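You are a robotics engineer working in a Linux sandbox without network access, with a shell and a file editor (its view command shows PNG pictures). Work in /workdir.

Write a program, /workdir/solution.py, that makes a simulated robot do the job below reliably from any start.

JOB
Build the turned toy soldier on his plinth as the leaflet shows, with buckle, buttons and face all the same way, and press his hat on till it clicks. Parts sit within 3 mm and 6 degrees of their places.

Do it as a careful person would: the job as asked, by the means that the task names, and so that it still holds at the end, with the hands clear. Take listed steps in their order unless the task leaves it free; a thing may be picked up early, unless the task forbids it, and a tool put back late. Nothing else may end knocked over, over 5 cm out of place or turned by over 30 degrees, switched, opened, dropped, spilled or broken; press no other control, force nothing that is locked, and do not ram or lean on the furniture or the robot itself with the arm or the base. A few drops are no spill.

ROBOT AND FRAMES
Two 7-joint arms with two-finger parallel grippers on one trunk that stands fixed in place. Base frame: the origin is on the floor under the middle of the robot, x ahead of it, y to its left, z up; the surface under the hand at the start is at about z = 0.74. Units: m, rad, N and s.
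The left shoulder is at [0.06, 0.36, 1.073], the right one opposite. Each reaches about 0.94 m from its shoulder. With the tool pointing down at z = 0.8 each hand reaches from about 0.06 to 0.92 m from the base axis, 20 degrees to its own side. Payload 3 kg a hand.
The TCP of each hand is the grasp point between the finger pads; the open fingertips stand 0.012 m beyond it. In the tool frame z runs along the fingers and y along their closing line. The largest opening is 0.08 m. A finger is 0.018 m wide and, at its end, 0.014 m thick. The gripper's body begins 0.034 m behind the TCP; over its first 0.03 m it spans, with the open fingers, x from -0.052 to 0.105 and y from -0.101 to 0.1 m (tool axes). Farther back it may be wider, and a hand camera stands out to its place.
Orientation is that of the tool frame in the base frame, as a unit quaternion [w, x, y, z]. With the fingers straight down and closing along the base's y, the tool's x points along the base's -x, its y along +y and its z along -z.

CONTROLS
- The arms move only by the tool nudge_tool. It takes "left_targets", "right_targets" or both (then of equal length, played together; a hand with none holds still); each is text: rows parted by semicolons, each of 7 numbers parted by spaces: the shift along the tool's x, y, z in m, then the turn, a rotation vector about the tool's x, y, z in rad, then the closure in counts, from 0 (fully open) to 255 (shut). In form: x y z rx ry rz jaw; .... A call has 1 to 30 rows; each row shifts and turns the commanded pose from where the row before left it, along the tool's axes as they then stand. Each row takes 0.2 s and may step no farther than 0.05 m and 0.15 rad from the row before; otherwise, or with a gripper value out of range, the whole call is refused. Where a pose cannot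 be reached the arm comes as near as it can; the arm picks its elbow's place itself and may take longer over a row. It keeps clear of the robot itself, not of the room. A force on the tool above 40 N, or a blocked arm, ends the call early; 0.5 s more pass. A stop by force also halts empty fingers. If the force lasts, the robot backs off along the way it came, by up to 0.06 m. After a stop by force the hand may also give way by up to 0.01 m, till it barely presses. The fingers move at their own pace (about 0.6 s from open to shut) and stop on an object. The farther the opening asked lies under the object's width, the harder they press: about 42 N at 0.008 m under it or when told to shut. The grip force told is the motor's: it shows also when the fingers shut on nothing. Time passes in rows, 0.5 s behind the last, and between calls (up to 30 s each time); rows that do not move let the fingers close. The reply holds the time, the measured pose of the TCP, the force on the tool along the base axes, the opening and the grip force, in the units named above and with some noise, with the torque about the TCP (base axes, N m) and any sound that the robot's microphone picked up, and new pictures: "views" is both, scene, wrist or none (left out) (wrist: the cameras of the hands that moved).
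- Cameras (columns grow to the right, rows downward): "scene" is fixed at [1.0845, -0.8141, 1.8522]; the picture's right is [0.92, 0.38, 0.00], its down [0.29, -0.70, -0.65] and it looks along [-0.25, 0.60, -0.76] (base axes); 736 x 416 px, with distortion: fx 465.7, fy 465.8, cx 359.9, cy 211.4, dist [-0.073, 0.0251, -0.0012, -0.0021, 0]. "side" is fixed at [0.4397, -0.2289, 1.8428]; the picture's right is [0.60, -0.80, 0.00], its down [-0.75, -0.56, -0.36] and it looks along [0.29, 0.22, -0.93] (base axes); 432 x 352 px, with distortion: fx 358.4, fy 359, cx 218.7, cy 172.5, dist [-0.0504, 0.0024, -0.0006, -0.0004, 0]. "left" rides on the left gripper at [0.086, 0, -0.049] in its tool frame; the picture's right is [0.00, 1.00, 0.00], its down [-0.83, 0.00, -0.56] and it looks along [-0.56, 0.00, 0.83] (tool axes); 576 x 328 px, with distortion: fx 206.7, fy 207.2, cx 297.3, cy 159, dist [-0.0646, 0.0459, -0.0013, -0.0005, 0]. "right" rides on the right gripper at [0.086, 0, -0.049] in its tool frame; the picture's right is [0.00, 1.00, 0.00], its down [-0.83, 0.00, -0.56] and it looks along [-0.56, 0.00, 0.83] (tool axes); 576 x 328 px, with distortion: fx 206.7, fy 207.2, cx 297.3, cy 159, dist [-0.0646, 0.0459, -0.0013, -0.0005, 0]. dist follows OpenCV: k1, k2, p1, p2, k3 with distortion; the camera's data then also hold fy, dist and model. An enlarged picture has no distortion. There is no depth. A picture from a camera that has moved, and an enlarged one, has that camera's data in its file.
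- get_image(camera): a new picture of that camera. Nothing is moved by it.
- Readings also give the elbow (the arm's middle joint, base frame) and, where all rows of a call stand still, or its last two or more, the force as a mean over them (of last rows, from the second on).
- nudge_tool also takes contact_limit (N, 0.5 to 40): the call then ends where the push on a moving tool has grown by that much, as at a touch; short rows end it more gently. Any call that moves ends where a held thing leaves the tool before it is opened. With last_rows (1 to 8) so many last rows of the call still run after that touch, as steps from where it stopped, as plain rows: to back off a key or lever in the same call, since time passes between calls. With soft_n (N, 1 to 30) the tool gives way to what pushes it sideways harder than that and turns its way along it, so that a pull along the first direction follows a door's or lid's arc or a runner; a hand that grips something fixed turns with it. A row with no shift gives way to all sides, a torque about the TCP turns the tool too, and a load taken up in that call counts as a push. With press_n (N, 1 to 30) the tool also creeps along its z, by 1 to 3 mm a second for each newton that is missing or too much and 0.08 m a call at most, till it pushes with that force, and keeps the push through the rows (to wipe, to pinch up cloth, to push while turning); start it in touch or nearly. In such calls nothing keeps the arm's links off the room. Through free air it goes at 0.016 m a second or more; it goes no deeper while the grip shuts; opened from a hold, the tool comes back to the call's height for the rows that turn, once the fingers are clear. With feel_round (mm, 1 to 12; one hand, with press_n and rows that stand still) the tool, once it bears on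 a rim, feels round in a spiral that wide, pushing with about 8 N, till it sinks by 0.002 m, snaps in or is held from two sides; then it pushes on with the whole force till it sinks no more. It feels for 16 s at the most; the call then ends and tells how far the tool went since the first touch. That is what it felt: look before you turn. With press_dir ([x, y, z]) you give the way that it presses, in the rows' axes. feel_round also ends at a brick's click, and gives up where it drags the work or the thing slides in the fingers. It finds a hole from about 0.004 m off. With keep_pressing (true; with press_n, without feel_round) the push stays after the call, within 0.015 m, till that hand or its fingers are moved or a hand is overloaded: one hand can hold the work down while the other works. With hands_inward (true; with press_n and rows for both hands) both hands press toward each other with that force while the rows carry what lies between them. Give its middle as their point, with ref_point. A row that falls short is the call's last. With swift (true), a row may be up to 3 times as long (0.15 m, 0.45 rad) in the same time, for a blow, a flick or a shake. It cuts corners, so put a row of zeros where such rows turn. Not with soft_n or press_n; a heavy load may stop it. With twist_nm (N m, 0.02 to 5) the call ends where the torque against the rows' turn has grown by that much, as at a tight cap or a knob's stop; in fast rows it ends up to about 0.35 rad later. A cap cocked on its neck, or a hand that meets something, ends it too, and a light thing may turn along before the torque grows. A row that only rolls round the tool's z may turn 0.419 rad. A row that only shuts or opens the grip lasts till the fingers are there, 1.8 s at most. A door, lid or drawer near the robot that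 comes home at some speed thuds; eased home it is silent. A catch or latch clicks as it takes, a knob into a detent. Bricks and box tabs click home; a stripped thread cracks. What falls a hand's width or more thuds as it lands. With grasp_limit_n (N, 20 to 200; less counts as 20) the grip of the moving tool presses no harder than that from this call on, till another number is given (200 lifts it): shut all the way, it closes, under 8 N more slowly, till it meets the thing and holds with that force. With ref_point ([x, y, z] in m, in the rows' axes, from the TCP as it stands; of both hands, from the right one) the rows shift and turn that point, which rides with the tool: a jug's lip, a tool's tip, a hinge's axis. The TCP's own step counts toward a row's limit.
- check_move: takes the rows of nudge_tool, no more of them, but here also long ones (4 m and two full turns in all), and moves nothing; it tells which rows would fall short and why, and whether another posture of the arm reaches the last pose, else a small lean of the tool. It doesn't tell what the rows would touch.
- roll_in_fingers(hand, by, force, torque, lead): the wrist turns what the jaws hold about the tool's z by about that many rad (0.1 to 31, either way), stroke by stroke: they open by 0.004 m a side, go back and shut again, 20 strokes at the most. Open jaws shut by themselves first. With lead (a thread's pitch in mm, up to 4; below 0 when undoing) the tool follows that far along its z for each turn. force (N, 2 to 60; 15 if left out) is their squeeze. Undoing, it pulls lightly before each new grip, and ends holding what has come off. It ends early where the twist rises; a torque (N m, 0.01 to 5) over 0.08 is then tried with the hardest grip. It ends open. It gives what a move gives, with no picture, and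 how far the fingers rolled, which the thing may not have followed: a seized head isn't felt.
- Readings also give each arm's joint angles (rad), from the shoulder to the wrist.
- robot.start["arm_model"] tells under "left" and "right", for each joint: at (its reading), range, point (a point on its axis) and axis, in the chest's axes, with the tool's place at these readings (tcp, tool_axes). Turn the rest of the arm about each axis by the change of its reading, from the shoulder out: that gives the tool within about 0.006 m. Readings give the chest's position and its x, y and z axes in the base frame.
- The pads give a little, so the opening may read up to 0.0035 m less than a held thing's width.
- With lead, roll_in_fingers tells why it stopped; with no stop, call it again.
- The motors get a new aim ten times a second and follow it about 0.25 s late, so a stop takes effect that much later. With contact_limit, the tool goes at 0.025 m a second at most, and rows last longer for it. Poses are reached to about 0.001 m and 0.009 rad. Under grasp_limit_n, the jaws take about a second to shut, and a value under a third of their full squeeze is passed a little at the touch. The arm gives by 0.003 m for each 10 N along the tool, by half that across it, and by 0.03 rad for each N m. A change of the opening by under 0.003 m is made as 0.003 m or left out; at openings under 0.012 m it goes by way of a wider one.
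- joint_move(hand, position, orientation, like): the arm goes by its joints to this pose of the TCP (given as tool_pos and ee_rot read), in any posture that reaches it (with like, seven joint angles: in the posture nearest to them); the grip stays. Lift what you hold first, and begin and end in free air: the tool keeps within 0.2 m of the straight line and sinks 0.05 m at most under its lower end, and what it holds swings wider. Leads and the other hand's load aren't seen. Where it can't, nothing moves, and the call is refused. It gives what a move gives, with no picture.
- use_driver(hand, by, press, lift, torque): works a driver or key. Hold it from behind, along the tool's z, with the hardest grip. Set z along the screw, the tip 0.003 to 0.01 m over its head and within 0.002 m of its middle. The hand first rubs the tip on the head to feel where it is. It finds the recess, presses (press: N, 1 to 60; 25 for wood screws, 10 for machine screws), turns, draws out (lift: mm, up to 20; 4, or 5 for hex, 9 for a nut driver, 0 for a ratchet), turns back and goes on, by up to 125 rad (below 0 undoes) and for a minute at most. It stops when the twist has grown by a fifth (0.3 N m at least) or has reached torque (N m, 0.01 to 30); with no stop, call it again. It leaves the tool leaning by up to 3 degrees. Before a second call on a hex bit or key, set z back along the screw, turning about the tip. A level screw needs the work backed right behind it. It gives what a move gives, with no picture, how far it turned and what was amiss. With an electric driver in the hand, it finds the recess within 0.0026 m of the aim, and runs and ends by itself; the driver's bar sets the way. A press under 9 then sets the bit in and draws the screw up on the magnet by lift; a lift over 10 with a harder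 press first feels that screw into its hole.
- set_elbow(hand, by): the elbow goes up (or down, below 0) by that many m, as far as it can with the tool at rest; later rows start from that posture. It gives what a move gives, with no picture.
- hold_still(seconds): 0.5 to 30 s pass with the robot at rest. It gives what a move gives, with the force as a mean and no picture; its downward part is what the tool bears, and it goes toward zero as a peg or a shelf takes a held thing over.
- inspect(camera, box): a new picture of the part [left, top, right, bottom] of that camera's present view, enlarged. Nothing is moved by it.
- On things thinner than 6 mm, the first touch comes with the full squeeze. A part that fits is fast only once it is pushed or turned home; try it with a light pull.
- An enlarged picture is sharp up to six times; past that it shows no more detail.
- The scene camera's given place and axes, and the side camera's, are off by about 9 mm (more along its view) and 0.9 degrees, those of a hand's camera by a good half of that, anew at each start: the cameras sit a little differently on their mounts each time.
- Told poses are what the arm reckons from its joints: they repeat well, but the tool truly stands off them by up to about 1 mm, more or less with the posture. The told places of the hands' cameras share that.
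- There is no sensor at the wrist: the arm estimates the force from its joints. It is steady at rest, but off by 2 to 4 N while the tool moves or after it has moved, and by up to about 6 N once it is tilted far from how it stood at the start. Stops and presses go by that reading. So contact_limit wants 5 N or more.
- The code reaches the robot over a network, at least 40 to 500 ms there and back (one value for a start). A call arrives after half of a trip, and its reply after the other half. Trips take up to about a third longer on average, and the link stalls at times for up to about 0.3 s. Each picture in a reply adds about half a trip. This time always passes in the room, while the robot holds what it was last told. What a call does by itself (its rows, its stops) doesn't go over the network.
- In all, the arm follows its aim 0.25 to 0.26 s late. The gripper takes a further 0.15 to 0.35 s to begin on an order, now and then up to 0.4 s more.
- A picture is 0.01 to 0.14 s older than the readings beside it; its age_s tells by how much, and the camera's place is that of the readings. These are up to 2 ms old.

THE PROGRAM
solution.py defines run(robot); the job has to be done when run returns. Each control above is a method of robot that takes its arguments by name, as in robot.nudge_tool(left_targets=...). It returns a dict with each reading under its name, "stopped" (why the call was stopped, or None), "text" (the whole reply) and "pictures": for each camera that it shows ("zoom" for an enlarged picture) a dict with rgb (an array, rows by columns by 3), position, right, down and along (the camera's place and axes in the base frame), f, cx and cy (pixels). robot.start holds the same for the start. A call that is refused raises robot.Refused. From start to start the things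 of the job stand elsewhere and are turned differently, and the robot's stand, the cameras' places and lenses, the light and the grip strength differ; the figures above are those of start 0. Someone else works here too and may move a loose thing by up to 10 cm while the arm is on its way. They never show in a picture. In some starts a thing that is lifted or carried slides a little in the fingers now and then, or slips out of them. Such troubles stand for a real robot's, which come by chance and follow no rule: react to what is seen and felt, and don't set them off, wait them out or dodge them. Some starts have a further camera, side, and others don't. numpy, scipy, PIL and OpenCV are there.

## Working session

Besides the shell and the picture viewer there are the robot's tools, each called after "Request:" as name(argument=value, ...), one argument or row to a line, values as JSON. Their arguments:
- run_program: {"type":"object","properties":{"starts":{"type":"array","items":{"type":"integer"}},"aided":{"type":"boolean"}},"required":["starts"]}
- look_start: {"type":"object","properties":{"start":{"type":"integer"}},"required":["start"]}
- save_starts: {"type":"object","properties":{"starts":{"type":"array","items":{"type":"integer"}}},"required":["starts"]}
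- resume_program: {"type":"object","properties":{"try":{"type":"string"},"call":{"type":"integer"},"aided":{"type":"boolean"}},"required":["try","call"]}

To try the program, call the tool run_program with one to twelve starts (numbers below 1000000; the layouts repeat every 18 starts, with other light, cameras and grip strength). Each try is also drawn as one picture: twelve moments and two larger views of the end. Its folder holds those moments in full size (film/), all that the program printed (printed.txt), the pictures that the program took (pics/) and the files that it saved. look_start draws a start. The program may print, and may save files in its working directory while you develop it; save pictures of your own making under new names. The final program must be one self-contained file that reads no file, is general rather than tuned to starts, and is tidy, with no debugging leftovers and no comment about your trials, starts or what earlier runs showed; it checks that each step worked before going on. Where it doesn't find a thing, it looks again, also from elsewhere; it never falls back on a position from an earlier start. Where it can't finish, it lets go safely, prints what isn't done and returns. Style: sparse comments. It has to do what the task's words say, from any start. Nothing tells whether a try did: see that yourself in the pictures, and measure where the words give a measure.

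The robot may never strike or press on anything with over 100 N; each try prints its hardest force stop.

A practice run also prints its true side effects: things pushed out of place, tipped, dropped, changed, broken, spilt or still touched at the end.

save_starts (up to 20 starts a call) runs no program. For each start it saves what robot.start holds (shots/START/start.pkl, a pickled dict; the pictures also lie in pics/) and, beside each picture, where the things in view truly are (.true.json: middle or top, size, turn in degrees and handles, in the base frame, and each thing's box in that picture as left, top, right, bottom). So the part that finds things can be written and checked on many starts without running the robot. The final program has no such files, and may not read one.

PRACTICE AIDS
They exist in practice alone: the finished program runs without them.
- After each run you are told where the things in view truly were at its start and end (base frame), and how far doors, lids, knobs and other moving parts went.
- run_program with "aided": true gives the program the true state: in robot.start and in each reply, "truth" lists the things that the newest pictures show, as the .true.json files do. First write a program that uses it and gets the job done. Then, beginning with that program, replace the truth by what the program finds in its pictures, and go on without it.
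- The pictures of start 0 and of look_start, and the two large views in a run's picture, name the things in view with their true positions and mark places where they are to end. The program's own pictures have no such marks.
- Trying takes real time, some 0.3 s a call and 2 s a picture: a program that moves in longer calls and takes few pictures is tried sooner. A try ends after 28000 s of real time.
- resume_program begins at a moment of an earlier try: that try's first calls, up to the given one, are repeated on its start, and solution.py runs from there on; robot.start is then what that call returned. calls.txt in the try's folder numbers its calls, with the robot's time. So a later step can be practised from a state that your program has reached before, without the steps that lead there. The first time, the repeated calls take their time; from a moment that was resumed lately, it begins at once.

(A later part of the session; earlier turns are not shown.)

```bash
cd /workdir && cat src/h_job.py
```

```text
# ---------------------------------------------------------------- the job

def measure(thing, views, doubt, slack=0.2 * MM, axes=np.eye(3), first=2.0):
    """Fits the thing's outline closely; gives its pose and the share of the outline that was found."""
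    reaches = np.array([first, 1.2, 0.8, 0.5, 0.4]) * MM
    return fit([thing.shape] * len(views), thing.T, views, doubt, reaches, slack, axes)


def nudged(thing, views, extent, axes=np.eye(3), step=0.001):
    """The thing, shifted to where its outline agrees best with the views."""
    shifts = lattice(extent, step) @ axes.T
    score = likeness(thing.shape, thing.T, views, 0.8 * step, shifts, 120 if thing.kind in KINDS else 400)
    return Thing(thing.kind, shifted(thing.T, shifts[(score - 5 * np.linalg.norm(shifts, axis=1)).argmax()]), shape=thing.shape)


def measure_held(held, view, usual):
    """Measures a load; where less than the usual share is found, tries how it may have slid or turned in the fingers."""
    axes, pivot = view.tool[:3, :3], view.tool[:3, 3]
    T, share = measure(held, [view], [0.0004, 0.0003, 0.0004, 0.015, 0.012, 0.015], 0.02 * MM, axes, 1.5)
    start, needed = held.T, share + 0.06
    for _ in range(3 * (share < 0.9 * usual)):
        for turn in TURNS_IN_HAND:
            guess = nudged(Thing(held.kind, turned_about(start, pivot, rot(axes @ turn))), [view], (0.01, 0, 0.01), axes)
            other, more = measure(guess, [view], [0.003, 0.0004, 0.003, 0.03, 0.1, 0.03], 0.02 * MM, axes)
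            if more > needed:
                T, share, needed = other, more, more + 0.02
        if T is start or share > min(0.6, 0.9 * usual):
            break
        start = T
    return T, share


def seat_error(thing, seat):
    """How far the part is from its seat: sideways, in height, and in its turn."""
    off = inv(seat) @ thing.T
    turn = np.arccos(np.clip(abs(off[2, 2]), 0, 1))
    if KINDS[thing.kind].fold:
        turn = min(np.linalg.norm(rotvec((inv(T) @ thing.T)[:3, :3])) for T in spins(thing.kind, seat))
    shift = apply(off, thing.shape.middle) - thing.shape.middle
    return np.hypot(*shift[:2]), shift[2], turn


class Job:
    def __init__(self, robot):
        self.room, self.tried = Room(), []
        self.hands = [Hand(robot, name, self.room) for name in ("left", "right")]
        self.done, self.surveys, self.presses, self.clicked = 0, 0, 0, False

    def use(self, hand):
        for other in self.hands:
            if other is not hand:
                other.park()

    def stack(self):
        return [t for t in self.room.things if t.built]

    def built(self, kind):
        return next(t for t in self.stack() if t.kind == kind)

    def loose(self):
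        return [t for t in self.room.things if t.kind in KINDS and not t.built]

    def seat(self, step):
        return self.built(step.guide).T @ pose(np.array(step.seat) * MM)

    def nearest_hand(self, thing):
        return min(self.hands, key=lambda hand: np.linalg.norm(hand.chain.shoulder - thing.middle))

    def builder(self, hand):
        """This hand if the plinth lies within its easy reach, else the nearer one."""
        plinth = self.built("plinth")
        return hand if np.linalg.norm((hand.chain.shoulder - plinth.middle)[:2]) < 0.78 else self.nearest_hand(plinth)

    # ---- looking over the table

    def prepare(self):
        for hand, other in zip(self.hands, self.hands[::-1]):
            hand.park()
            other.partner = arm_balls(hand.chain, hand.q[None])[0][0]
        for hand in self.hands:
            self.use(hand)
            self.calibrate(hand)
        tiles, wides = self.scan()
        room = self.room
        room.top = find_top(wides)
        room.wall, room.brink = room.top[:, 1].max() - 0.012, room.top[:, 1].min() - 0.1
        room.things = [find_leaflet(wides)] + find_boards(wides)
        self.fit_furniture(tiles)
        self.find_plinth(tiles)
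        self.take_stock(tiles)

    def calibrate(self, hand):
        """Finds how the camera sits on the hand, from its view of the fingers."""
        hand.travel(hand.viewpoint(np.array([0.55, 0.2 * hand.side, 1.05]), 0.0, 0.0, 0.05))
        views, widths = [], []
        for width, sides in ((0.016, (0,)), (WIDEST, SIDES)):
            hand.open_to(width)
            for side in sides:
                views.append(hand.snap(apply(hand.tcp, [0, side * (width / 2 + 0.012), -0.003]), 0.026))
                widths.append(hand.width)
        hand.mount, share = true_mount(views, widths)
        if share < 0.5:
            raise Trouble(f"the {hand.name} camera does not show the fingers well")

    def scan(self):
        """Enlarged and whole pictures of the table, each time from other places."""
        x, z, lean, aside = STATIONS[self.surveys % len(STATIONS)]
        self.surveys += 1
        tiles, wides = [], []
        skip = [t for t in self.room.things if t.kind != "leaflet"]
        for hand in sorted(self.hands, key=lambda h: h.parked):
            self.use(hand)
            hand.open_to(WIDEST)
            for y, columns in ((0.11 + aside, (0,)), (0.33, SIDES)):
                hand.travel(hand.viewpoint(np.array([x, y * hand.side, z]), 0.0, 0.0, lean * DEG))
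                if not self.stack():
                    wides.append(hand.picture(skip=self.room.things))
                    hand.wood = wides[-1].wood = table_tint(wides[-1]) if hand.wood is None else hand.wood
                for column, top in itertools.product(columns, (4, 108)):
                    left = hand.lens["cx"] + 95 * column - 112
                    tiles.append(hand.picture([left, top, left + 224, top + 127], skip))
        return tiles, wides

    def fit_furniture(self, views):
        for thing in self.room.things:
            if thing.kind not in KINDS:
                shapes, doubt = [thing.shape] * len(views), [0.01, 0.01, 0.0003, 0.001, 0.001 if thing.kind in FLAT else 0.02, 0.05]
                shifts = lattice((0.016, 0.016, 0), 0.002) if thing.kind in FLAT else np.zeros((1, 3))
                T = shifted(thing.T, shifts[edge_match(shapes, thing.T, views, shifts, 1.5 * MM, 400).argmax()])
                thing.T = fit(shapes, T, views, doubt, np.array([6, 4, 2.5, 1.5]) * MM, 1 * MM)[0]

    def find_plinth(self, views):
        room, stack = self.room, self.stack()
        for view in views if not stack else ():
            view.blockers += [(t.shape, t.T) for t in room.things if t.kind == "leaflet"]
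        if stack and still_there(as_one(stack), views):
            return
        room.things = [t for t in room.things if not t.built]
        missing = ["plinth"]
        find_parts(views, room, missing)
        found = None if missing else room.things.pop()
        room.things += stack
        if found is None:
            raise Trouble("the plinth is not to be seen")
        place = np.r_[found.T[:2, 3], TABLE]
        if not stack:
            yaw = heading(found.T[:3, 0]) + np.pi * (found.T[0, 1] < 0)
            room.things.append(Thing("plinth", pose(place, rot_z(yaw)), built=True, berth=0.0))
            return
        whole, near = as_one(stack), views_of(place + 0.05 * UP, 0.03, views)
        turns = [pose(place, rot_z(yaw * DEG)) @ pose(-stack[0].T[:3, 3]) for yaw in range(-180, 180, 10)]
        scores = [likeness(whole.shape, T, near, 1.5 * MM, lattice((0.004,) * 3, 0.002), 500).max() + 0.01 * T[0, 0] for T in turns]
        self.shift_stack(turns[np.argmax(scores)])

    def take_stock(self, views):
        """Forgets the parts that are no longer where they were, and looks for all that are missing."""
        wanted = [step.kind for step in STEPS[self.done:]]
        for thing in self.loose():
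            if thing.kind in wanted and (thing.T[2, 3] > TABLE + 0.03 or still_there(thing, views)):
                wanted.remove(thing.kind)
            else:
                self.room.things.remove(thing)
        find_parts(views, self.room, wanted, fallen=self.surveys > 1)
        if self.surveys > 1 and wanted:
            find_parts(views, self.room, wanted, anyhow=True)

    def shift_stack(self, change):
        for thing in self.stack():
            thing.T = change @ thing.T

    def locate_stack(self, views, shown, extent, extra=()):
        """Moves the built parts, as one piece, to where the views have those shown; tells whether they were found."""
        whole = nudged(as_one(self.stack() + list(extra), shown), views, extent)
        change, share = measure(whole, views, [0.003, 0.003, 0.001, 0.002, 0.002, 0.04], 0.1 * MM)
        if share > 0.35:
            self.shift_stack(change)
        return share > 0.35

    # ---- taking a part

    def study(self, hand, thing):
        """Looks closely at a loose part, and at those beside it, from several sides."""
        self.use(hand)
        hand.open_to(WIDEST)
        views = []
        others = {t: [] for t in self.loose() if t is not thing and t.berth > 0.001
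                  and np.linalg.norm(t.middle - thing.middle) < t.shape.size + thing.shape.size + 0.025}
        for front in (False, False, True)[:3 if KINDS[thing.kind].fold == 1 else 2]:
            views.append(hand.look_at(thing, views, front=front))
            found = pin_down(thing, views)
            if found.score < 0.25:
                self.room.things.remove(thing)
                raise Trouble(f"the {thing.kind} is not where it was")
            thing.T, thing.score, thing.berth = found.T, found.score, 0.001
            for other, seen in others.items():
                seen.append(hand.snap(other.middle, other.shape.size + 0.012, [other]))
        for other, seen in others.items():
            found = pin_down(other, seen)
            if found.score > 0.4:
                other.T, other.berth = found.T, 0.001
        for t in (thing, *others):
            sunk = self.room.gap(apply(t.T, t.shape.edges[:, :3]), [u for u in self.room.things if u.kind not in FLAT]).min()
            t.T = shifted(t.T, -sunk * UP * (abs(sunk) < 0.003))

    def grasp(self, thing, plan):
        hand = plan.hand
        self.use(hand)
        self.tried = [thing.T @ plan.take, plan.end @ plan.grip]
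        hand.opening = plan.opening
        hand.open_to(plan.opening)
        hand.travel(backed(thing.T @ plan.take, 0.05), plan.postures[0])
        views = []
        for close in (False, True):
            if close:
                self.close_in(hand, thing.T @ plan.take)
            view = hand.snap(thing.middle, thing.shape.size + 0.006, [thing])
            if len(outline(view, thing.shape, thing.T, 200)[0]) > 30:
                views.append(view)
                T, share = measure(thing, views, [0.001] * 3 + [0.01] * 3, 0.1 * MM)
                if share < 0.4:
                    T, share = measure(nudged(thing, views, (0.004, 0.004, 0)), views, [0.001] * 3 + [0.02] * 3, 0.1 * MM)
                if min(share, measure(Thing(thing.kind, T), [view], [0.0005] * 3 + [0.005] * 3)[1]) < 0.4:
                    raise Trouble(f"the {thing.kind} has moved")
                thing.T = T
        lying = inv(hand.tcp) @ thing.T @ plan.take @ inv(plan.grip)
        hand.open_to(0.0, grasp_limit_n=SQUEEZE)
        if not -0.005 < hand.width - plan.grips.width < 0.003 + (plan.opening - plan.grips.opening):
            raise Trouble(f"the fingers missed the {thing.kind}")
        self.room.things.remove(thing)
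        hand.load = Thing(thing.kind, inv(plan.grip) if plan.rough else centred(lying, plan.grip))
        hand.held, hand.opening, hand.snapped = hand.width, plan.grips.opening, False

    def close_in(self, hand, goal):
        """The last stretch toward a part, with a light touch."""
        hand.move(backed(goal, 0.02), step=0.005, contact_limit=9)
        hand.home_in(backed(goal, 0.02))
        stopped = hand.glide(shifted(backed(goal, 0.006), hand.aim[:3, 3] - hand.tcp[:3, 3]), step=0.003, contact_limit=7)
        if not stopped:
            stopped = hand.glide(shifted(hand.aim, goal[:3, 3] - hand.tcp[:3, 3]), step=0.0012, contact_limit=7)
        if stopped and np.linalg.norm(goal[:3, 3] - hand.tcp[:3, 3]) > 0.003:
            raise Trouble(stopped)
        if stopped:
            hand.move(shifted(hand.aim, 0.0005 * UP))

    def lift(self, hand):
        hand.move(shifted(hand.aim, 0.008 * UP), step=0.002)
        hand.move(shifted(hand.aim, 0.022 * UP), step=0.008)

    def check_hold(self, hand):
        """Measures how the load sits in the fingers, which may have changed."""
        load = hand.load
        view = hand.snap(apply(hand.tcp, load.middle), load.shape.size + 0.006, [load])
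        T, share = measure_held(Thing(load.kind, view.tool @ load.T), view, load.score)
        if share < 0.35 or hand.width < 0.6 * hand.held:
            raise Trouble(f"the {load.kind} does not sit in the fingers as it should")
        load.T, load.score = inv(view.tool) @ T, share

    # ---- setting a part down

    def let_go(self, hand):
        thing = Thing(hand.load.kind, hand.tcp @ hand.load.T, berth=0.001)
        hand.load = None
        hand.open_to(hand.opening)
        self.room.things.append(thing)
        hand.move(backed(hand.aim, 0.012), step=0.003)
        hand.move(backed(hand.aim, 0.038), step=0.01)
        return thing

    def set_down(self, plan):
        hand, end = plan.hand, plan.end @ plan.grip
        hand.travel(shifted(end, 0.03 * UP), plan.postures[1])
        if hand.glide(shifted(end, 0.012 * UP), step=0.004, contact_limit=8) or hand.glide(end, step=0.0015, contact_limit=6):
            hand.move(shifted(hand.aim, 0.0005 * UP))
        self.let_go(hand).berth = 0.004

    def shift(self, thing):
        """Moves a part that cannot be built in as it lies, or else one that is in the way of it."""
        beside = sorted(self.loose(), key=lambda t: np.linalg.norm(t.middle - thing.middle))
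        leaflet = next(t for t in self.room.things if t.kind == "leaflet")
        for part in [t for t in beside if np.linalg.norm(t.middle - thing.middle) < 0.12]:
            hand = self.nearest_hand(part)
            if part is not thing:
                self.study(hand, part)
            plan = plan_shift(hand, part, self.builder(hand))
            if not plan and leaflet.shape.distance(apply(inv(leaflet.T), part.middle)) < 0.1:
                leaflet.berth = 0.002
                plan = plan_shift(hand, part, self.builder(hand))
            if plan:
                self.grasp(part, plan)
                self.lift(hand)
                return self.set_down(plan)
        raise Trouble(f"no way to take the {thing.kind}")

    # ---- building a part in

    def over_seat(self, plan, step, height):
        """The tool's pose that has the load so high over its seat."""
        seat = self.seat(step)
        end = min(spins(step.kind, seat, 360), key=lambda T: np.linalg.norm(T[:3, :3] - plan.end[:3, :3]))
        return shifted(end, height * UP) @ inv(plan.hand.load.T)

    def height(self, plan, step):
        return (plan.hand.tcp - self.over_seat(plan, step, 0.0))[2, 3]

    def lower(self, plan, step, height, stride, force):
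        """Lowers the load to that height over its seat; tells whether it met something on the way."""
        hand = plan.hand
        goal = shifted(hand.aim, (height - self.height(plan, step)) * UP)
        stopped = hand.glide(goal, step=stride, contact_limit=force)
        return bool(stopped)

    def keep_to(self, plan, step):
        """The plan, or a new one if the load has slid in the fingers."""
        hand = plan.hand
        self.check_hold(hand)
        slide = plan.grip @ hand.load.T
        if np.linalg.norm(slide[:3, 3]) > 0.003 or np.linalg.norm(rotvec(slide[:3, :3])) > 4 * DEG:
            plan = plan_onward(hand, partial(seatings, step, self.seat(step)), step.depth * MM + 0.015)
        if plan is None:
            raise Trouble(f"the {step.kind} has slid in the fingers")
        return plan

    def locate_guide(self, hand, step, above):
        """Measures the part that guides the load, from places near the tool's pose above it."""
        mouth, views = self.seat(step)[:3, 3] + step.depth * MM * UP, []
        for tool in side_views(hand, above, mouth):
            hand.move(*[shifted(above, 0.03 * UP)] * len(views), tool)
            views.append(hand.snap(mouth - 0.012 * UP, 0.04, self.stack()))
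        if not (self.locate_stack(views, self.stack(), (0.01, 0.01, 0.002))
                and self.locate_stack(views, [self.built(step.guide)], (0, 0, 0))):
            raise Trouble("the plinth is not where it was")

    def start_on(self, plan, step, aim):
        """Tries to start the load on its pegs or in its hole, aiming by so much along and across the fingers."""
        hand, depth = plan.hand, step.depth * MM
        aside = rot_z(heading(hand.tcp[:3, 1]) - np.pi / 2)[:, :2] @ aim
        hand.home_in(shifted(self.over_seat(plan, step, depth + 0.002), aside), hand.load.T[:3, 3])
        for _ in range(4):
            before = self.height(plan, step)
            self.lower(plan, step, depth - 0.006, 0.001, 6)
            if self.height(plan, step) < depth - 0.004 or self.height(plan, step) > before - 0.0007:
                break
        return self.height(plan, step) < depth - 0.004

    def push_home(self, plan, step):
        """Lowers the load to its seat; tells whether it truly went along."""
        hand, drop = plan.hand, max(plan.end[2, 3] - self.seat(step)[2, 3], 0.0008)
        for _ in range(3):
            if self.height(plan, step) < drop + 0.0008 or not self.lower(plan, step, drop, 0.002, 8):
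                break
        self.check_hold(hand)
        _, high, turn = seat_error(Thing(step.kind, hand.tcp @ hand.load.T), self.seat(step))
        return high < step.depth * MM - 0.004 and turn < 15 * DEG

    def press(self, plan, step):
        hand = plan.hand
        for force in (16, 26, 36):
            if not hand.snapped:
                self.lower(plan, step, -0.013, 0.001, force)
        self.presses, self.clicked = self.presses + 1, self.clicked or hand.snapped
        hand.move(shifted(hand.tcp, 0.0003 * UP), step=0.002)

    def build_in(self, plan, step):
        """Brings the load over its place, measures both, and lowers it in; gives the plan that it kept to."""
        hand, depth = plan.hand, step.depth * MM
        plan = self.keep_to(plan, step)
        for aim in AIMS:
            hand.travel(self.over_seat(plan, step, depth + 0.016), plan.postures[1])
            self.locate_guide(hand, step, self.over_seat(plan, step, depth + 0.016))
            hand.move(*(self.over_seat(plan, step, depth + h) for h in (0.016, 0.008)), step=0.012)
            plan, before = self.keep_to(plan, step), plan
            if plan is before:
                if self.start_on(plan, step, aim) and self.push_home(plan, step):
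                    return plan
                hand.move(shifted(hand.aim, max(depth + 0.016 - self.height(plan, step), 0.014) * UP), step=0.004)
                plan = self.keep_to(plan, step)
        raise Trouble(f"the {step.kind} does not go in")

    def check_seat(self, hand, step, thing):
        """Looks whether the part sits in its place and counts it as built if so; forgets it if it is not there."""
        self.use(hand)
        hand.open_to(WIDEST)
        views, below, located = [], [], False
        for extent in ((0.001, 0.001, 0.006), (0.008, 0.008, step.depth * MM / 2 + 0.004)):
            thing.T = self.seat(step)
            views.append(hand.look_at(thing, views, (45, 58), KINDS[step.kind].fold == 1, self.stack()))
            below.append(hand.snap(thing.T[:3, 3] - 0.02 * UP, 0.06, self.stack() + [thing]))
            located = self.locate_stack(views + below, self.stack(), (0.006, 0.006, 0), [thing])
            seen = [View(v.rgb, v.f, v.centre, v.camera, v.blockers + [(t.shape, t.T) for t in self.stack()], v.wood) for v in views]
            guess = Thing(step.kind, shifted(self.seat(step), (extent[2] - 0.004) * UP))
            thing.T, share = measure(nudged(guess, seen, extent), seen, [extent[0], extent[0], 0.003, 0.02, 0.02, 0.1])
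            aside, high, turn = seat_error(thing, self.seat(step))
            pressed = step.kind != "hat" or self.clicked or self.presses > 2
            if located and pressed and share > 0.4 and aside < 0.0025 and abs(high) < 0.0018 and turn < 4 * DEG:
                thing.T, thing.built, thing.berth = self.seat(step), True, 0.0
                self.done += 1
                return
        if not located:
            raise Trouble("the plinth is not where it was")
        if share < 0.45:
            mouth = self.seat(step)[:3, 3] + step.depth * MM * UP
            askew = search(step.kind, mouth, seen, ANY_TILT, mouth[2] - TABLE - np.array([0, 0.006, 0.012, 0.02]))
            thing.T = askew.T
            if askew.score < 0.4:
                self.room.things.remove(thing)

    # ---- the steps

    def do_step(self, step):
        seat = self.seat(step)
        parts = [t for t in self.loose() if t.kind == step.kind]
        if not parts:
            raise Trouble(f"no {step.kind} is to be seen")
        thing = min(parts, key=lambda t: np.linalg.norm(t.middle - seat[:3, 3]))
        hand = self.nearest_hand(thing)
        builder = self.builder(hand)
        aside, high, turn = seat_error(thing, seat)
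        started = aside < 0.003 and high < step.depth * MM - 0.002 and turn < 10 * DEG
        if not started:
            self.study(hand, thing)
        plan = plan_step(hand, thing, step, seat)
        if builder is not hand and (plan is None or plan.cost > 2):
            plan = min(filter(None, (plan, plan_step(builder, thing, step, seat))), key=lambda p: p.cost, default=None)
        if plan is None:
            return self.shift(thing)
        self.grasp(thing, plan)
        hand = plan.hand
        if started:
            held = hand.tcp @ hand.load.T
            plan.end = shifted(min(spins(step.kind, seat, 360), key=lambda T: np.linalg.norm(T - held)), MM * UP)
            hand.move(self.over_seat(plan, step, high + 0.0005), step=0.002)
            self.push_home(plan, step)
        else:
            self.lift(hand)
            plan = self.build_in(plan, step)
        if step.kind == "hat":
            self.press(plan, step)
        self.check_seat(hand, step, self.let_go(hand))

    def free_hands(self):
        for hand in self.hands:
            if not hand.parked:
                hand.withdraw()
            if hand.load:
                with contextlib.suppress(Trouble):
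                    self.check_hold(hand)
                self.set_down(plan_unload(hand, self.builder(hand)))

    def regain(self):
        """After a mishap: frees the hands and finds out anew where everything is."""
        self.free_hands()
        if not self.stack():
            return self.prepare()
        views, step = self.scan()[0], STEPS[self.done]
        self.fit_furniture(views)
        self.find_plinth(views)
        offered = [t for t in self.loose() if t.kind == step.kind and t.T[2, 3] > TABLE + 0.015
                   and np.linalg.norm((t.middle - self.seat(step)[:3, 3])[:2]) < 0.012]
        self.room.things = [t for t in self.room.things if t not in offered]
        self.take_stock(views)
        if offered or sum(t.kind == step.kind for t in self.loose()) < sum(s.kind == step.kind for s in STEPS[self.done:]):
            self.room.things.append(Thing(step.kind, self.seat(step)))
            self.check_seat(self.nearest_hand(self.built("plinth")), step, self.room.things[-1])

    def build(self):
        unsure, tries = True, 0
        while self.done < len(STEPS) and tries < MOST_TRIES:
            done, self.tried = self.done, []
            try:
                if unsure:
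                    self.regain()
                unsure = False
                if self.done == done:
                    self.do_step(STEPS[done])
            except Exception as trouble:
                print(f"Looking again: {trouble}")
                unsure = True
            tries, self.room.mishaps = (tries + 1, self.room.mishaps + self.tried) if self.done == done else (0, [])

    def leave(self):
        for _ in range(3):
            with contextlib.suppress(Trouble):
                self.free_hands()
                for hand in self.hands:
                    hand.park()
                return
        print("The hands could not be taken clear.")


def run(robot):
    job = Job(robot)
    job.build()
    job.leave()
    if job.presses and not job.clicked:
        print("The hat did not click.")
    if job.done < len(STEPS):
        print("Not built in:", ", ".join(step.kind for step in STEPS[job.done:]))
```

```bash
cd /workdir && cat src/c_vision.py src/d_kin.py
```

```text
# ---------------------------------------------------------------- pictures

class View:
    """An undistorted picture, its camera's pose, and the things known to stand in the way."""

    def __init__(self, rgb, f, centre, camera, blockers=(), wood=None, tool=None):
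        self.rgb, self.f, self.centre, self.camera = rgb, f, np.array(centre), camera
        self.blockers, self.wood, self.tool = list(blockers), wood, tool
        self.smooth = cv2.GaussianBlur(rgb.astype(np.float32), (0, 0), 0.7)
        self.fields = {}

    def project(self, points):
        p = (points - self.camera[:3, 3]) @ self.camera[:3, :3]
        return self.centre + self.f * p[..., :2] / np.maximum(p[..., 2:], 1e-3)

    def scale(self, point):
        """Pixels for each metre at the point."""
        return self.f / max((point - self.camera[:3, 3]) @ self.camera[:3, 2], 0.02)

    def slopes(self, points, normal):
        """How fast each point's image moves along its normal as the point moves."""
        p = (points - self.camera[:3, 3]) @ self.camera[:3, :3]
        return self.f / p[:, 2:] * np.c_[normal, -(normal * p[:, :2]).sum(1) / p[:, 2]] @ self.camera[:3, :3].T

    def tints(self):
        r, g, b = np.moveaxis(np.log(cv2.GaussianBlur(self.smooth, (0, 0), 0.6) + 6), -1, 0)
        return np.dstack([b - r, r + b - 2 * g, (r + g + b) / 3])

    @cached_property
    def paints(self):
        """For each paint and pixel: how likely that paint is, beside the likeliest."""
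        tints = self.tints() - self.wood
        odds = np.array([(1 + (((tints - p[:3]) / p[3:]) ** 2).sum(2) / 8) ** -5 / p[3:].prod() ** 0.7 for p in PAINTS])
        return np.sqrt(odds / odds.max(0)).astype(np.float16)

    def edge_field(self, tolerance):
        """For eight directions: how clear an edge lies within so many pixels."""
        if tolerance not in self.fields:
            dx, dy = (cv2.Sobel(self.smooth, -1, k, 1 - k) / 8 for k in (1, 0))
            angles = np.arange(8) * np.pi / 8
            strength = np.array([contrast(dx * np.cos(a) + dy * np.sin(a), self.smooth) for a in angles], np.float32)
            clear = strength ** 2 / (1 + strength ** 2) * (strength > 0.9 * strength.max(0))
            disc = cv2.getStructuringElement(cv2.MORPH_ELLIPSE, (2 * tolerance + 1,) * 2)
            field = np.array([cv2.GaussianBlur(cv2.dilate(c, disc), (0, 0), 0.5 * tolerance) for c in clear])
            field[:, (0, -1)] = field[:, :, (0, -1)] = 0.3
            self.fields[tolerance] = field.astype(np.float16)
        return self.fields[tolerance]

    def inside(self, uv, margin=2):
        h, w = self.rgb.shape[:2]
        return (uv[..., 0] > margin) & (uv[..., 0] < w - 1 - margin) & (uv[..., 1] > margin) & (uv[..., 1] < h - 1 - margin)


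def contrast(change, colour):
    """A change of colour, measured by the faintest that counts as an edge."""
    grey = change.mean(-1)
    return np.sqrt(grey ** 2 + 2 * ((change - grey[..., None]) ** 2).sum(-1)) / (0.03 * colour.mean(-1) + 1.5)


def sample(image, uv):
    uv = uv.astype(np.float32)
    return cv2.remap(image, uv[..., 0], uv[..., 1], cv2.INTER_LINEAR, borderMode=cv2.BORDER_REPLICATE)


def hidden(points, eye, shape, T, margin):
    """Which points the shape at T hides from the eye."""
    back = inv(T)
    points, eye = apply(back, points), apply(back, eye)
    way = unit(eye - points)
    along = ((shape.middle - points) * way).sum(1)
    room = (shape.size + 0.002) ** 2 - ((shape.middle - points) ** 2).sum(1) + along ** 2
    half = np.sqrt(np.maximum(room, 0))
    t, end = np.maximum(along - half, 0.8 * MM), np.minimum(along + half, np.linalg.norm(eye - points, axis=1))
    live, out = np.flatnonzero((room > 0) & (t < end)), np.zeros(len(points), bool)
    for _ in range(40):
        if not len(live):
            break
        d = shape.distance(points[live] + way[live] * t[live, None])
        out[live[d < margin]] = True
        t[live] += np.maximum(0.8 * d, 0.3 * MM + 0.08 * np.minimum(t[live], 0.015))
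        live = live[(d >= margin) & (t[live] < end[live])]
    return out


def visible(view, shape, T, points, margin=0.6 * MM):
    world, eye = apply(T, points), view.camera[:3, 3]
    keep = np.flatnonzero(view.inside(view.project(world)))
    for other, at, gap in [(shape, T, -0.12 * MM)] + [(s, at, margin) for s, at in view.blockers]:
        keep = keep[~hidden(world[keep], eye, other, at, gap)]
    return keep


def outline(view, shape, T, count=400):
    """Points on the edges that the view should show: place, direction and weight."""
    e = shape.edges
    to_eye = unit(apply(inv(T), view.camera[:3, 3]) - (e[:, :3] + e[:, 3:6]) / 2)
    a, b = (e[:, 6:9] * to_eye).sum(1), (e[:, 9:12] * to_eye).sum(1)
    weight = np.where(a * b < 0, 1.0, e[:, 12] * (a > 0))
    k = np.flatnonzero(weight)
    length = np.linalg.norm(np.cross(e[k, 3:6] - e[k, :3], to_eye[k]), axis=1)
    total = np.cumsum(length)
    at = (np.arange(count) + 0.5) / count * total[-1]
    i = np.searchsorted(total, at)
    k, s = k[i], ((total[i] - at) / length[i])[:, None]
    points = e[k, :3] * s + e[k, 3:6] * (1 - s)
    keep = visible(view, shape, T, points)
    return points[keep], unit(e[k, 3:6] - e[k, :3])[keep], weight[k][keep]


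def across(view, T, points, ways):
    world = apply(T, points)
    uv = view.project(world)
    t = unit(view.project(world + 1e-4 * ways @ T[:3, :3].T) - uv)
    return uv, np.c_[-t[:, 1], t[:, 0]]


def find_edges(view, uv, normal, reach):
    """The offset along each normal to the likeliest edge, and how clear that edge is."""
    step = 0.5 if reach < 6 else 1.0
    s = np.arange(-np.ceil(reach / step) - 2, np.ceil(reach / step) + 3) * step
    line = uv[:, None] + s[None, :, None] * normal[:, None]
    side = normal[:, None, ::-1] * [1.2, -1.2]
    colour = (sample(view.smooth, line - side) + sample(view.smooth, line) + sample(view.smooth, line + side)) / 3
    change = (colour[:, 2:] - colour[:, :-2]) / (2 * step)
    g = contrast(change, np.zeros(3))
    mid, strength = g[:, 1:-1], contrast(change[:, 1:-1], colour[:, 2:-2])
    clear = strength ** 2 / (1 + strength ** 2)
    peak = (mid >= g[:, :-2]) & (mid > g[:, 2:])
    score = peak * clear * strength ** 0.25 * np.exp(-(s[2:-2] / reach) ** 2)
    rows, k = np.arange(len(uv)), score.argmax(1)
    lo, top, hi = g[rows, k], g[rows, k + 1], g[rows, k + 2]
    offset = s[k + 2] + step * np.clip((lo - hi) / (2 * np.minimum(lo - 2 * top + hi, -1e-6)), -1, 1)
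    return offset, clear[rows, k] * peak[rows, k]


def pick_out(layers, layer, uv):
    u, v = np.moveaxis(np.round(uv).astype(int), -1, 0)
    return layers[layer, v.clip(0, layers.shape[1] - 1), u.clip(0, layers.shape[2] - 1)]


def edge_match(shapes, T, views, shifts, tolerance, count=90):
    """How well the outline agrees with the pictures' edges after each of the shifts."""
    found, wanted = np.zeros(len(shifts)), 1e-9
    for shape, view in zip(shapes, views):
        points, ways, weight = outline(view, shape, T, count)
        if len(points):
            normal = across(view, T, points, ways)[1]
            layer = np.round(np.arctan2(normal[:, 1], normal[:, 0]) * 8 / np.pi).astype(int) % 8
            field = view.edge_field(max(1, round(tolerance * view.scale(apply(T, shape.middle)))))
            found += pick_out(field, layer, view.project(apply(T, points) + shifts[:, None])) @ weight
            wanted += weight.sum()
    return found / wanted


def paint_match(shape, T, views, shifts=np.zeros((1, 3)), count=70):
    """How well the paints agree with the pictures' colours; small patches count for more than their size."""
    found, wanted = np.zeros(len(shifts)), 1e-9
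    spots, paint = shape.spots, shape.spots[:, 7].astype(int)
    for view in views:
        facing = (spots[:, 3:6] * unit(apply(inv(T), view.camera[:3, 3]) - spots[:, :3])).sum(1)
        area = spots[:, 6] * facing * (facing > 0.25)
        total = np.cumsum(area / (np.bincount(paint, area)[paint] + 2e-5) ** 0.4)
        k = np.searchsorted(total, (np.arange(count) + 0.5) / count * total[-1])
        k = k[visible(view, shape, T, spots[k, :3])]
        found += pick_out(view.paints, paint[k], view.project(apply(T, spots[k, :3]) + shifts[:, None])).sum(1, float)
        wanted += len(k)
    return found / wanted


def lattice(extent, step):
    axes = [np.arange(-(n := int(e / s + 0.5)), n + 1) * s for e, s in zip(extent, np.broadcast_to(step, 3))]
    return np.stack(np.meshgrid(*axes), -1).reshape(-1, 3)


def fit(shapes, T, views, doubt, reaches, slack=0.2 * MM, axes=np.eye(3), expected=None):
    """Lays the outline on the edges in the views. Gives the pose and the share of the outline found.

    The doubt is that of the expected place and turn along the axes; each view may be off by the slack."""
    expected, middle = T if expected is None else expected, shapes[0].middle
    frame = np.kron(np.eye(2), axes)
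    firmness = frame @ np.diag(np.asarray(doubt, float) ** -2) @ frame.T
    nudges, share = np.zeros((len(views), 3)), 0.0
    for reach in reaches:
        seen, found, wanted = [], 0.0, 1e-9
        for k, (shape, view) in enumerate(zip(shapes, views)):
            at, scale = shifted(T, nudges[k]), view.scale(apply(T, middle))
            points, ways, weight = outline(view, shape, at, 300 if len(shape.edges) < 3000 else 800)
            if len(points) > 10:
                uv, normal = across(view, at, points, ways)
                offset, clear = find_edges(view, uv, normal, max(reach * scale, 1.5))
                noise = np.hypot(0.4, 0.05 * MM * scale)
                seen.append((k, points, uv + offset[:, None] * normal, normal, 0.15 * weight * clear / noise ** 2,
                             max(reach * scale / 3, noise)))
                found += (weight * clear) @ (abs(offset) < max(1.0, 0.2 * MM * scale))
                wanted += weight.sum()
        share = found / wanted
        for _ in range(4):
            pivot = apply(T, middle)
            H = np.eye(6 + nudges.size) / slack ** 2
            H[:6, :6] = firmness
            b = H @ np.r_[apply(expected, middle) - pivot, rotvec(expected[:3, :3] @ T[:3, :3].T), -nudges.ravel()]
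            for k, points, target, normal, weight, spread_px in seen:
                world = apply(T, points)
                miss = ((target - views[k].project(world + nudges[k])) * normal).sum(1)
                g = views[k].slopes(world, normal)
                J, w = np.c_[g, np.cross(world - pivot, g), g], weight / (1 + (miss / spread_px) ** 2) ** 2
                rows = np.r_[:6, 6 + 3 * k:9 + 3 * k]
                H[np.ix_(rows, rows)] += J.T @ (J * w[:, None])
                b[rows] += J.T @ (w * miss)
            x = np.linalg.solve(H, b)
            T = pose(pivot + x[:3], rot(x[3:6])) @ pose(-pivot) @ T
            nudges += x[6:].reshape(-1, 3)
    return T, share


class FingerLines:
    middle, size = np.zeros(3), 0.0

    def __init__(self, width):
        ends = np.concatenate([(FINGER_EDGES + np.tile([0, width / 2, 0], 2)) * np.tile([1, s, 1], 2) for s in SIDES])
        self.edges = np.c_[ends, np.tile([*-MOUNT[:3, 2], *-MOUNT[:3, 2], 1], (len(ends), 1))]

    def distance(self, points):
        return np.ones(len(points))


def true_mount(views, widths):
    """Where the camera truly sits on the hand, from views of the fingers at several openings."""
    views = [View(v.rgb, v.f, v.centre, np.eye(4)) for v in views]
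    lines, told = [FingerLines(w) for w in widths], inv(MOUNT)
    shifts = lattice((0.015, 0.015, 0.028), (0.0013, 0.0013, 0.002))
    T = shifted(told, shifts[edge_match(lines, told, views, shifts, 0.8 * MM).argmax()])
    T, share = fit(lines, T, views, [0.02] * 3 + [0.015] * 3, np.array([2, 1.5, 1, 0.6, 0.4, 0.3, 0.3]) * MM, 0.02 * MM)
    return inv(T), share
# ---------------------------------------------------------------- the arms' geometry

class Chain:
    """One arm's joints. All methods take many postures at once."""

    def __init__(self, model, chest):
        self.at = np.array(model["at"])
        self.low, self.high = np.array(model["range"]).T
        self.points = apply(chest, model["point"])
        self.axes = unit(np.array(model["axis"]) @ chest[:3, :3].T)
        self.tool = chest @ pose(model["tcp"], squared(np.array(model["tool_axes"]).T))
        self.shoulder = self.points[0]
        self.skews = np.cross(np.eye(3), self.axes[:, None])

    def forward(self, q):
        """The tool's pose, and each joint's point and axis."""
        turn = q - self.at
        R, p = np.tile(np.eye(3), (len(q), 1, 1)), np.zeros((len(q), 3))
        points, axes = [], []
        for k, K in enumerate(self.skews):
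            points.append(p + R @ self.points[k])
            axes.append(R @ self.axes[k])
            s, c = np.sin(turn[:, k, None, None]), np.cos(turn[:, k, None, None])
            R = R @ (np.eye(3) + s * K + (1 - c) * (K @ K))
            p = points[-1] - R @ self.points[k]
        T = np.tile(np.eye(4), (len(q), 1, 1))
        T[:, :3, :3], T[:, :3, 3] = R @ self.tool[:3, :3], p + R @ self.tool[:3, 3]
        return T, np.stack(points, 1), np.stack(axes, 1)

    def solve(self, targets, q, rounds=30, margin=0.07):
        """Postures near q that reach the targets, and whether they do."""
        low, high = self.low + margin, self.high - margin
        low[3] = ELBOW_STRAIGHTEST + margin
        q = np.clip(q, low, high)
        scale = np.array([1, 1, 1, 0.2, 0.2, 0.2])
        for k in range(rounds + 1):
            T, points, axes = self.forward(q)
            miss = np.c_[targets[..., :3, 3] - T[:, :3, 3],
                         rotvec(targets[..., :3, :3] @ T[:, :3, :3].transpose(0, 2, 1))] * scale
            reached = np.linalg.norm(miss, axis=1) < 0.3 * MM
            if k == rounds or reached.all():
                return q, reached
            J = np.dstack([np.cross(axes, T[:, None, :3, 3] - points), axes]) * scale
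            damping = (2e-5 + 0.05 * (miss ** 2).sum(1))[:, None, None] * np.eye(6)
            for _ in range(2):
                step = (J @ np.linalg.solve(J.transpose(0, 2, 1) @ J + damping, miss[..., None]))[..., 0]
                J = J * ~(((q <= low) & (step < 0)) | ((q >= high) & (step > 0)))[..., None]
            q = np.clip(q + np.clip(step, -0.5, 0.5), low, high)
```

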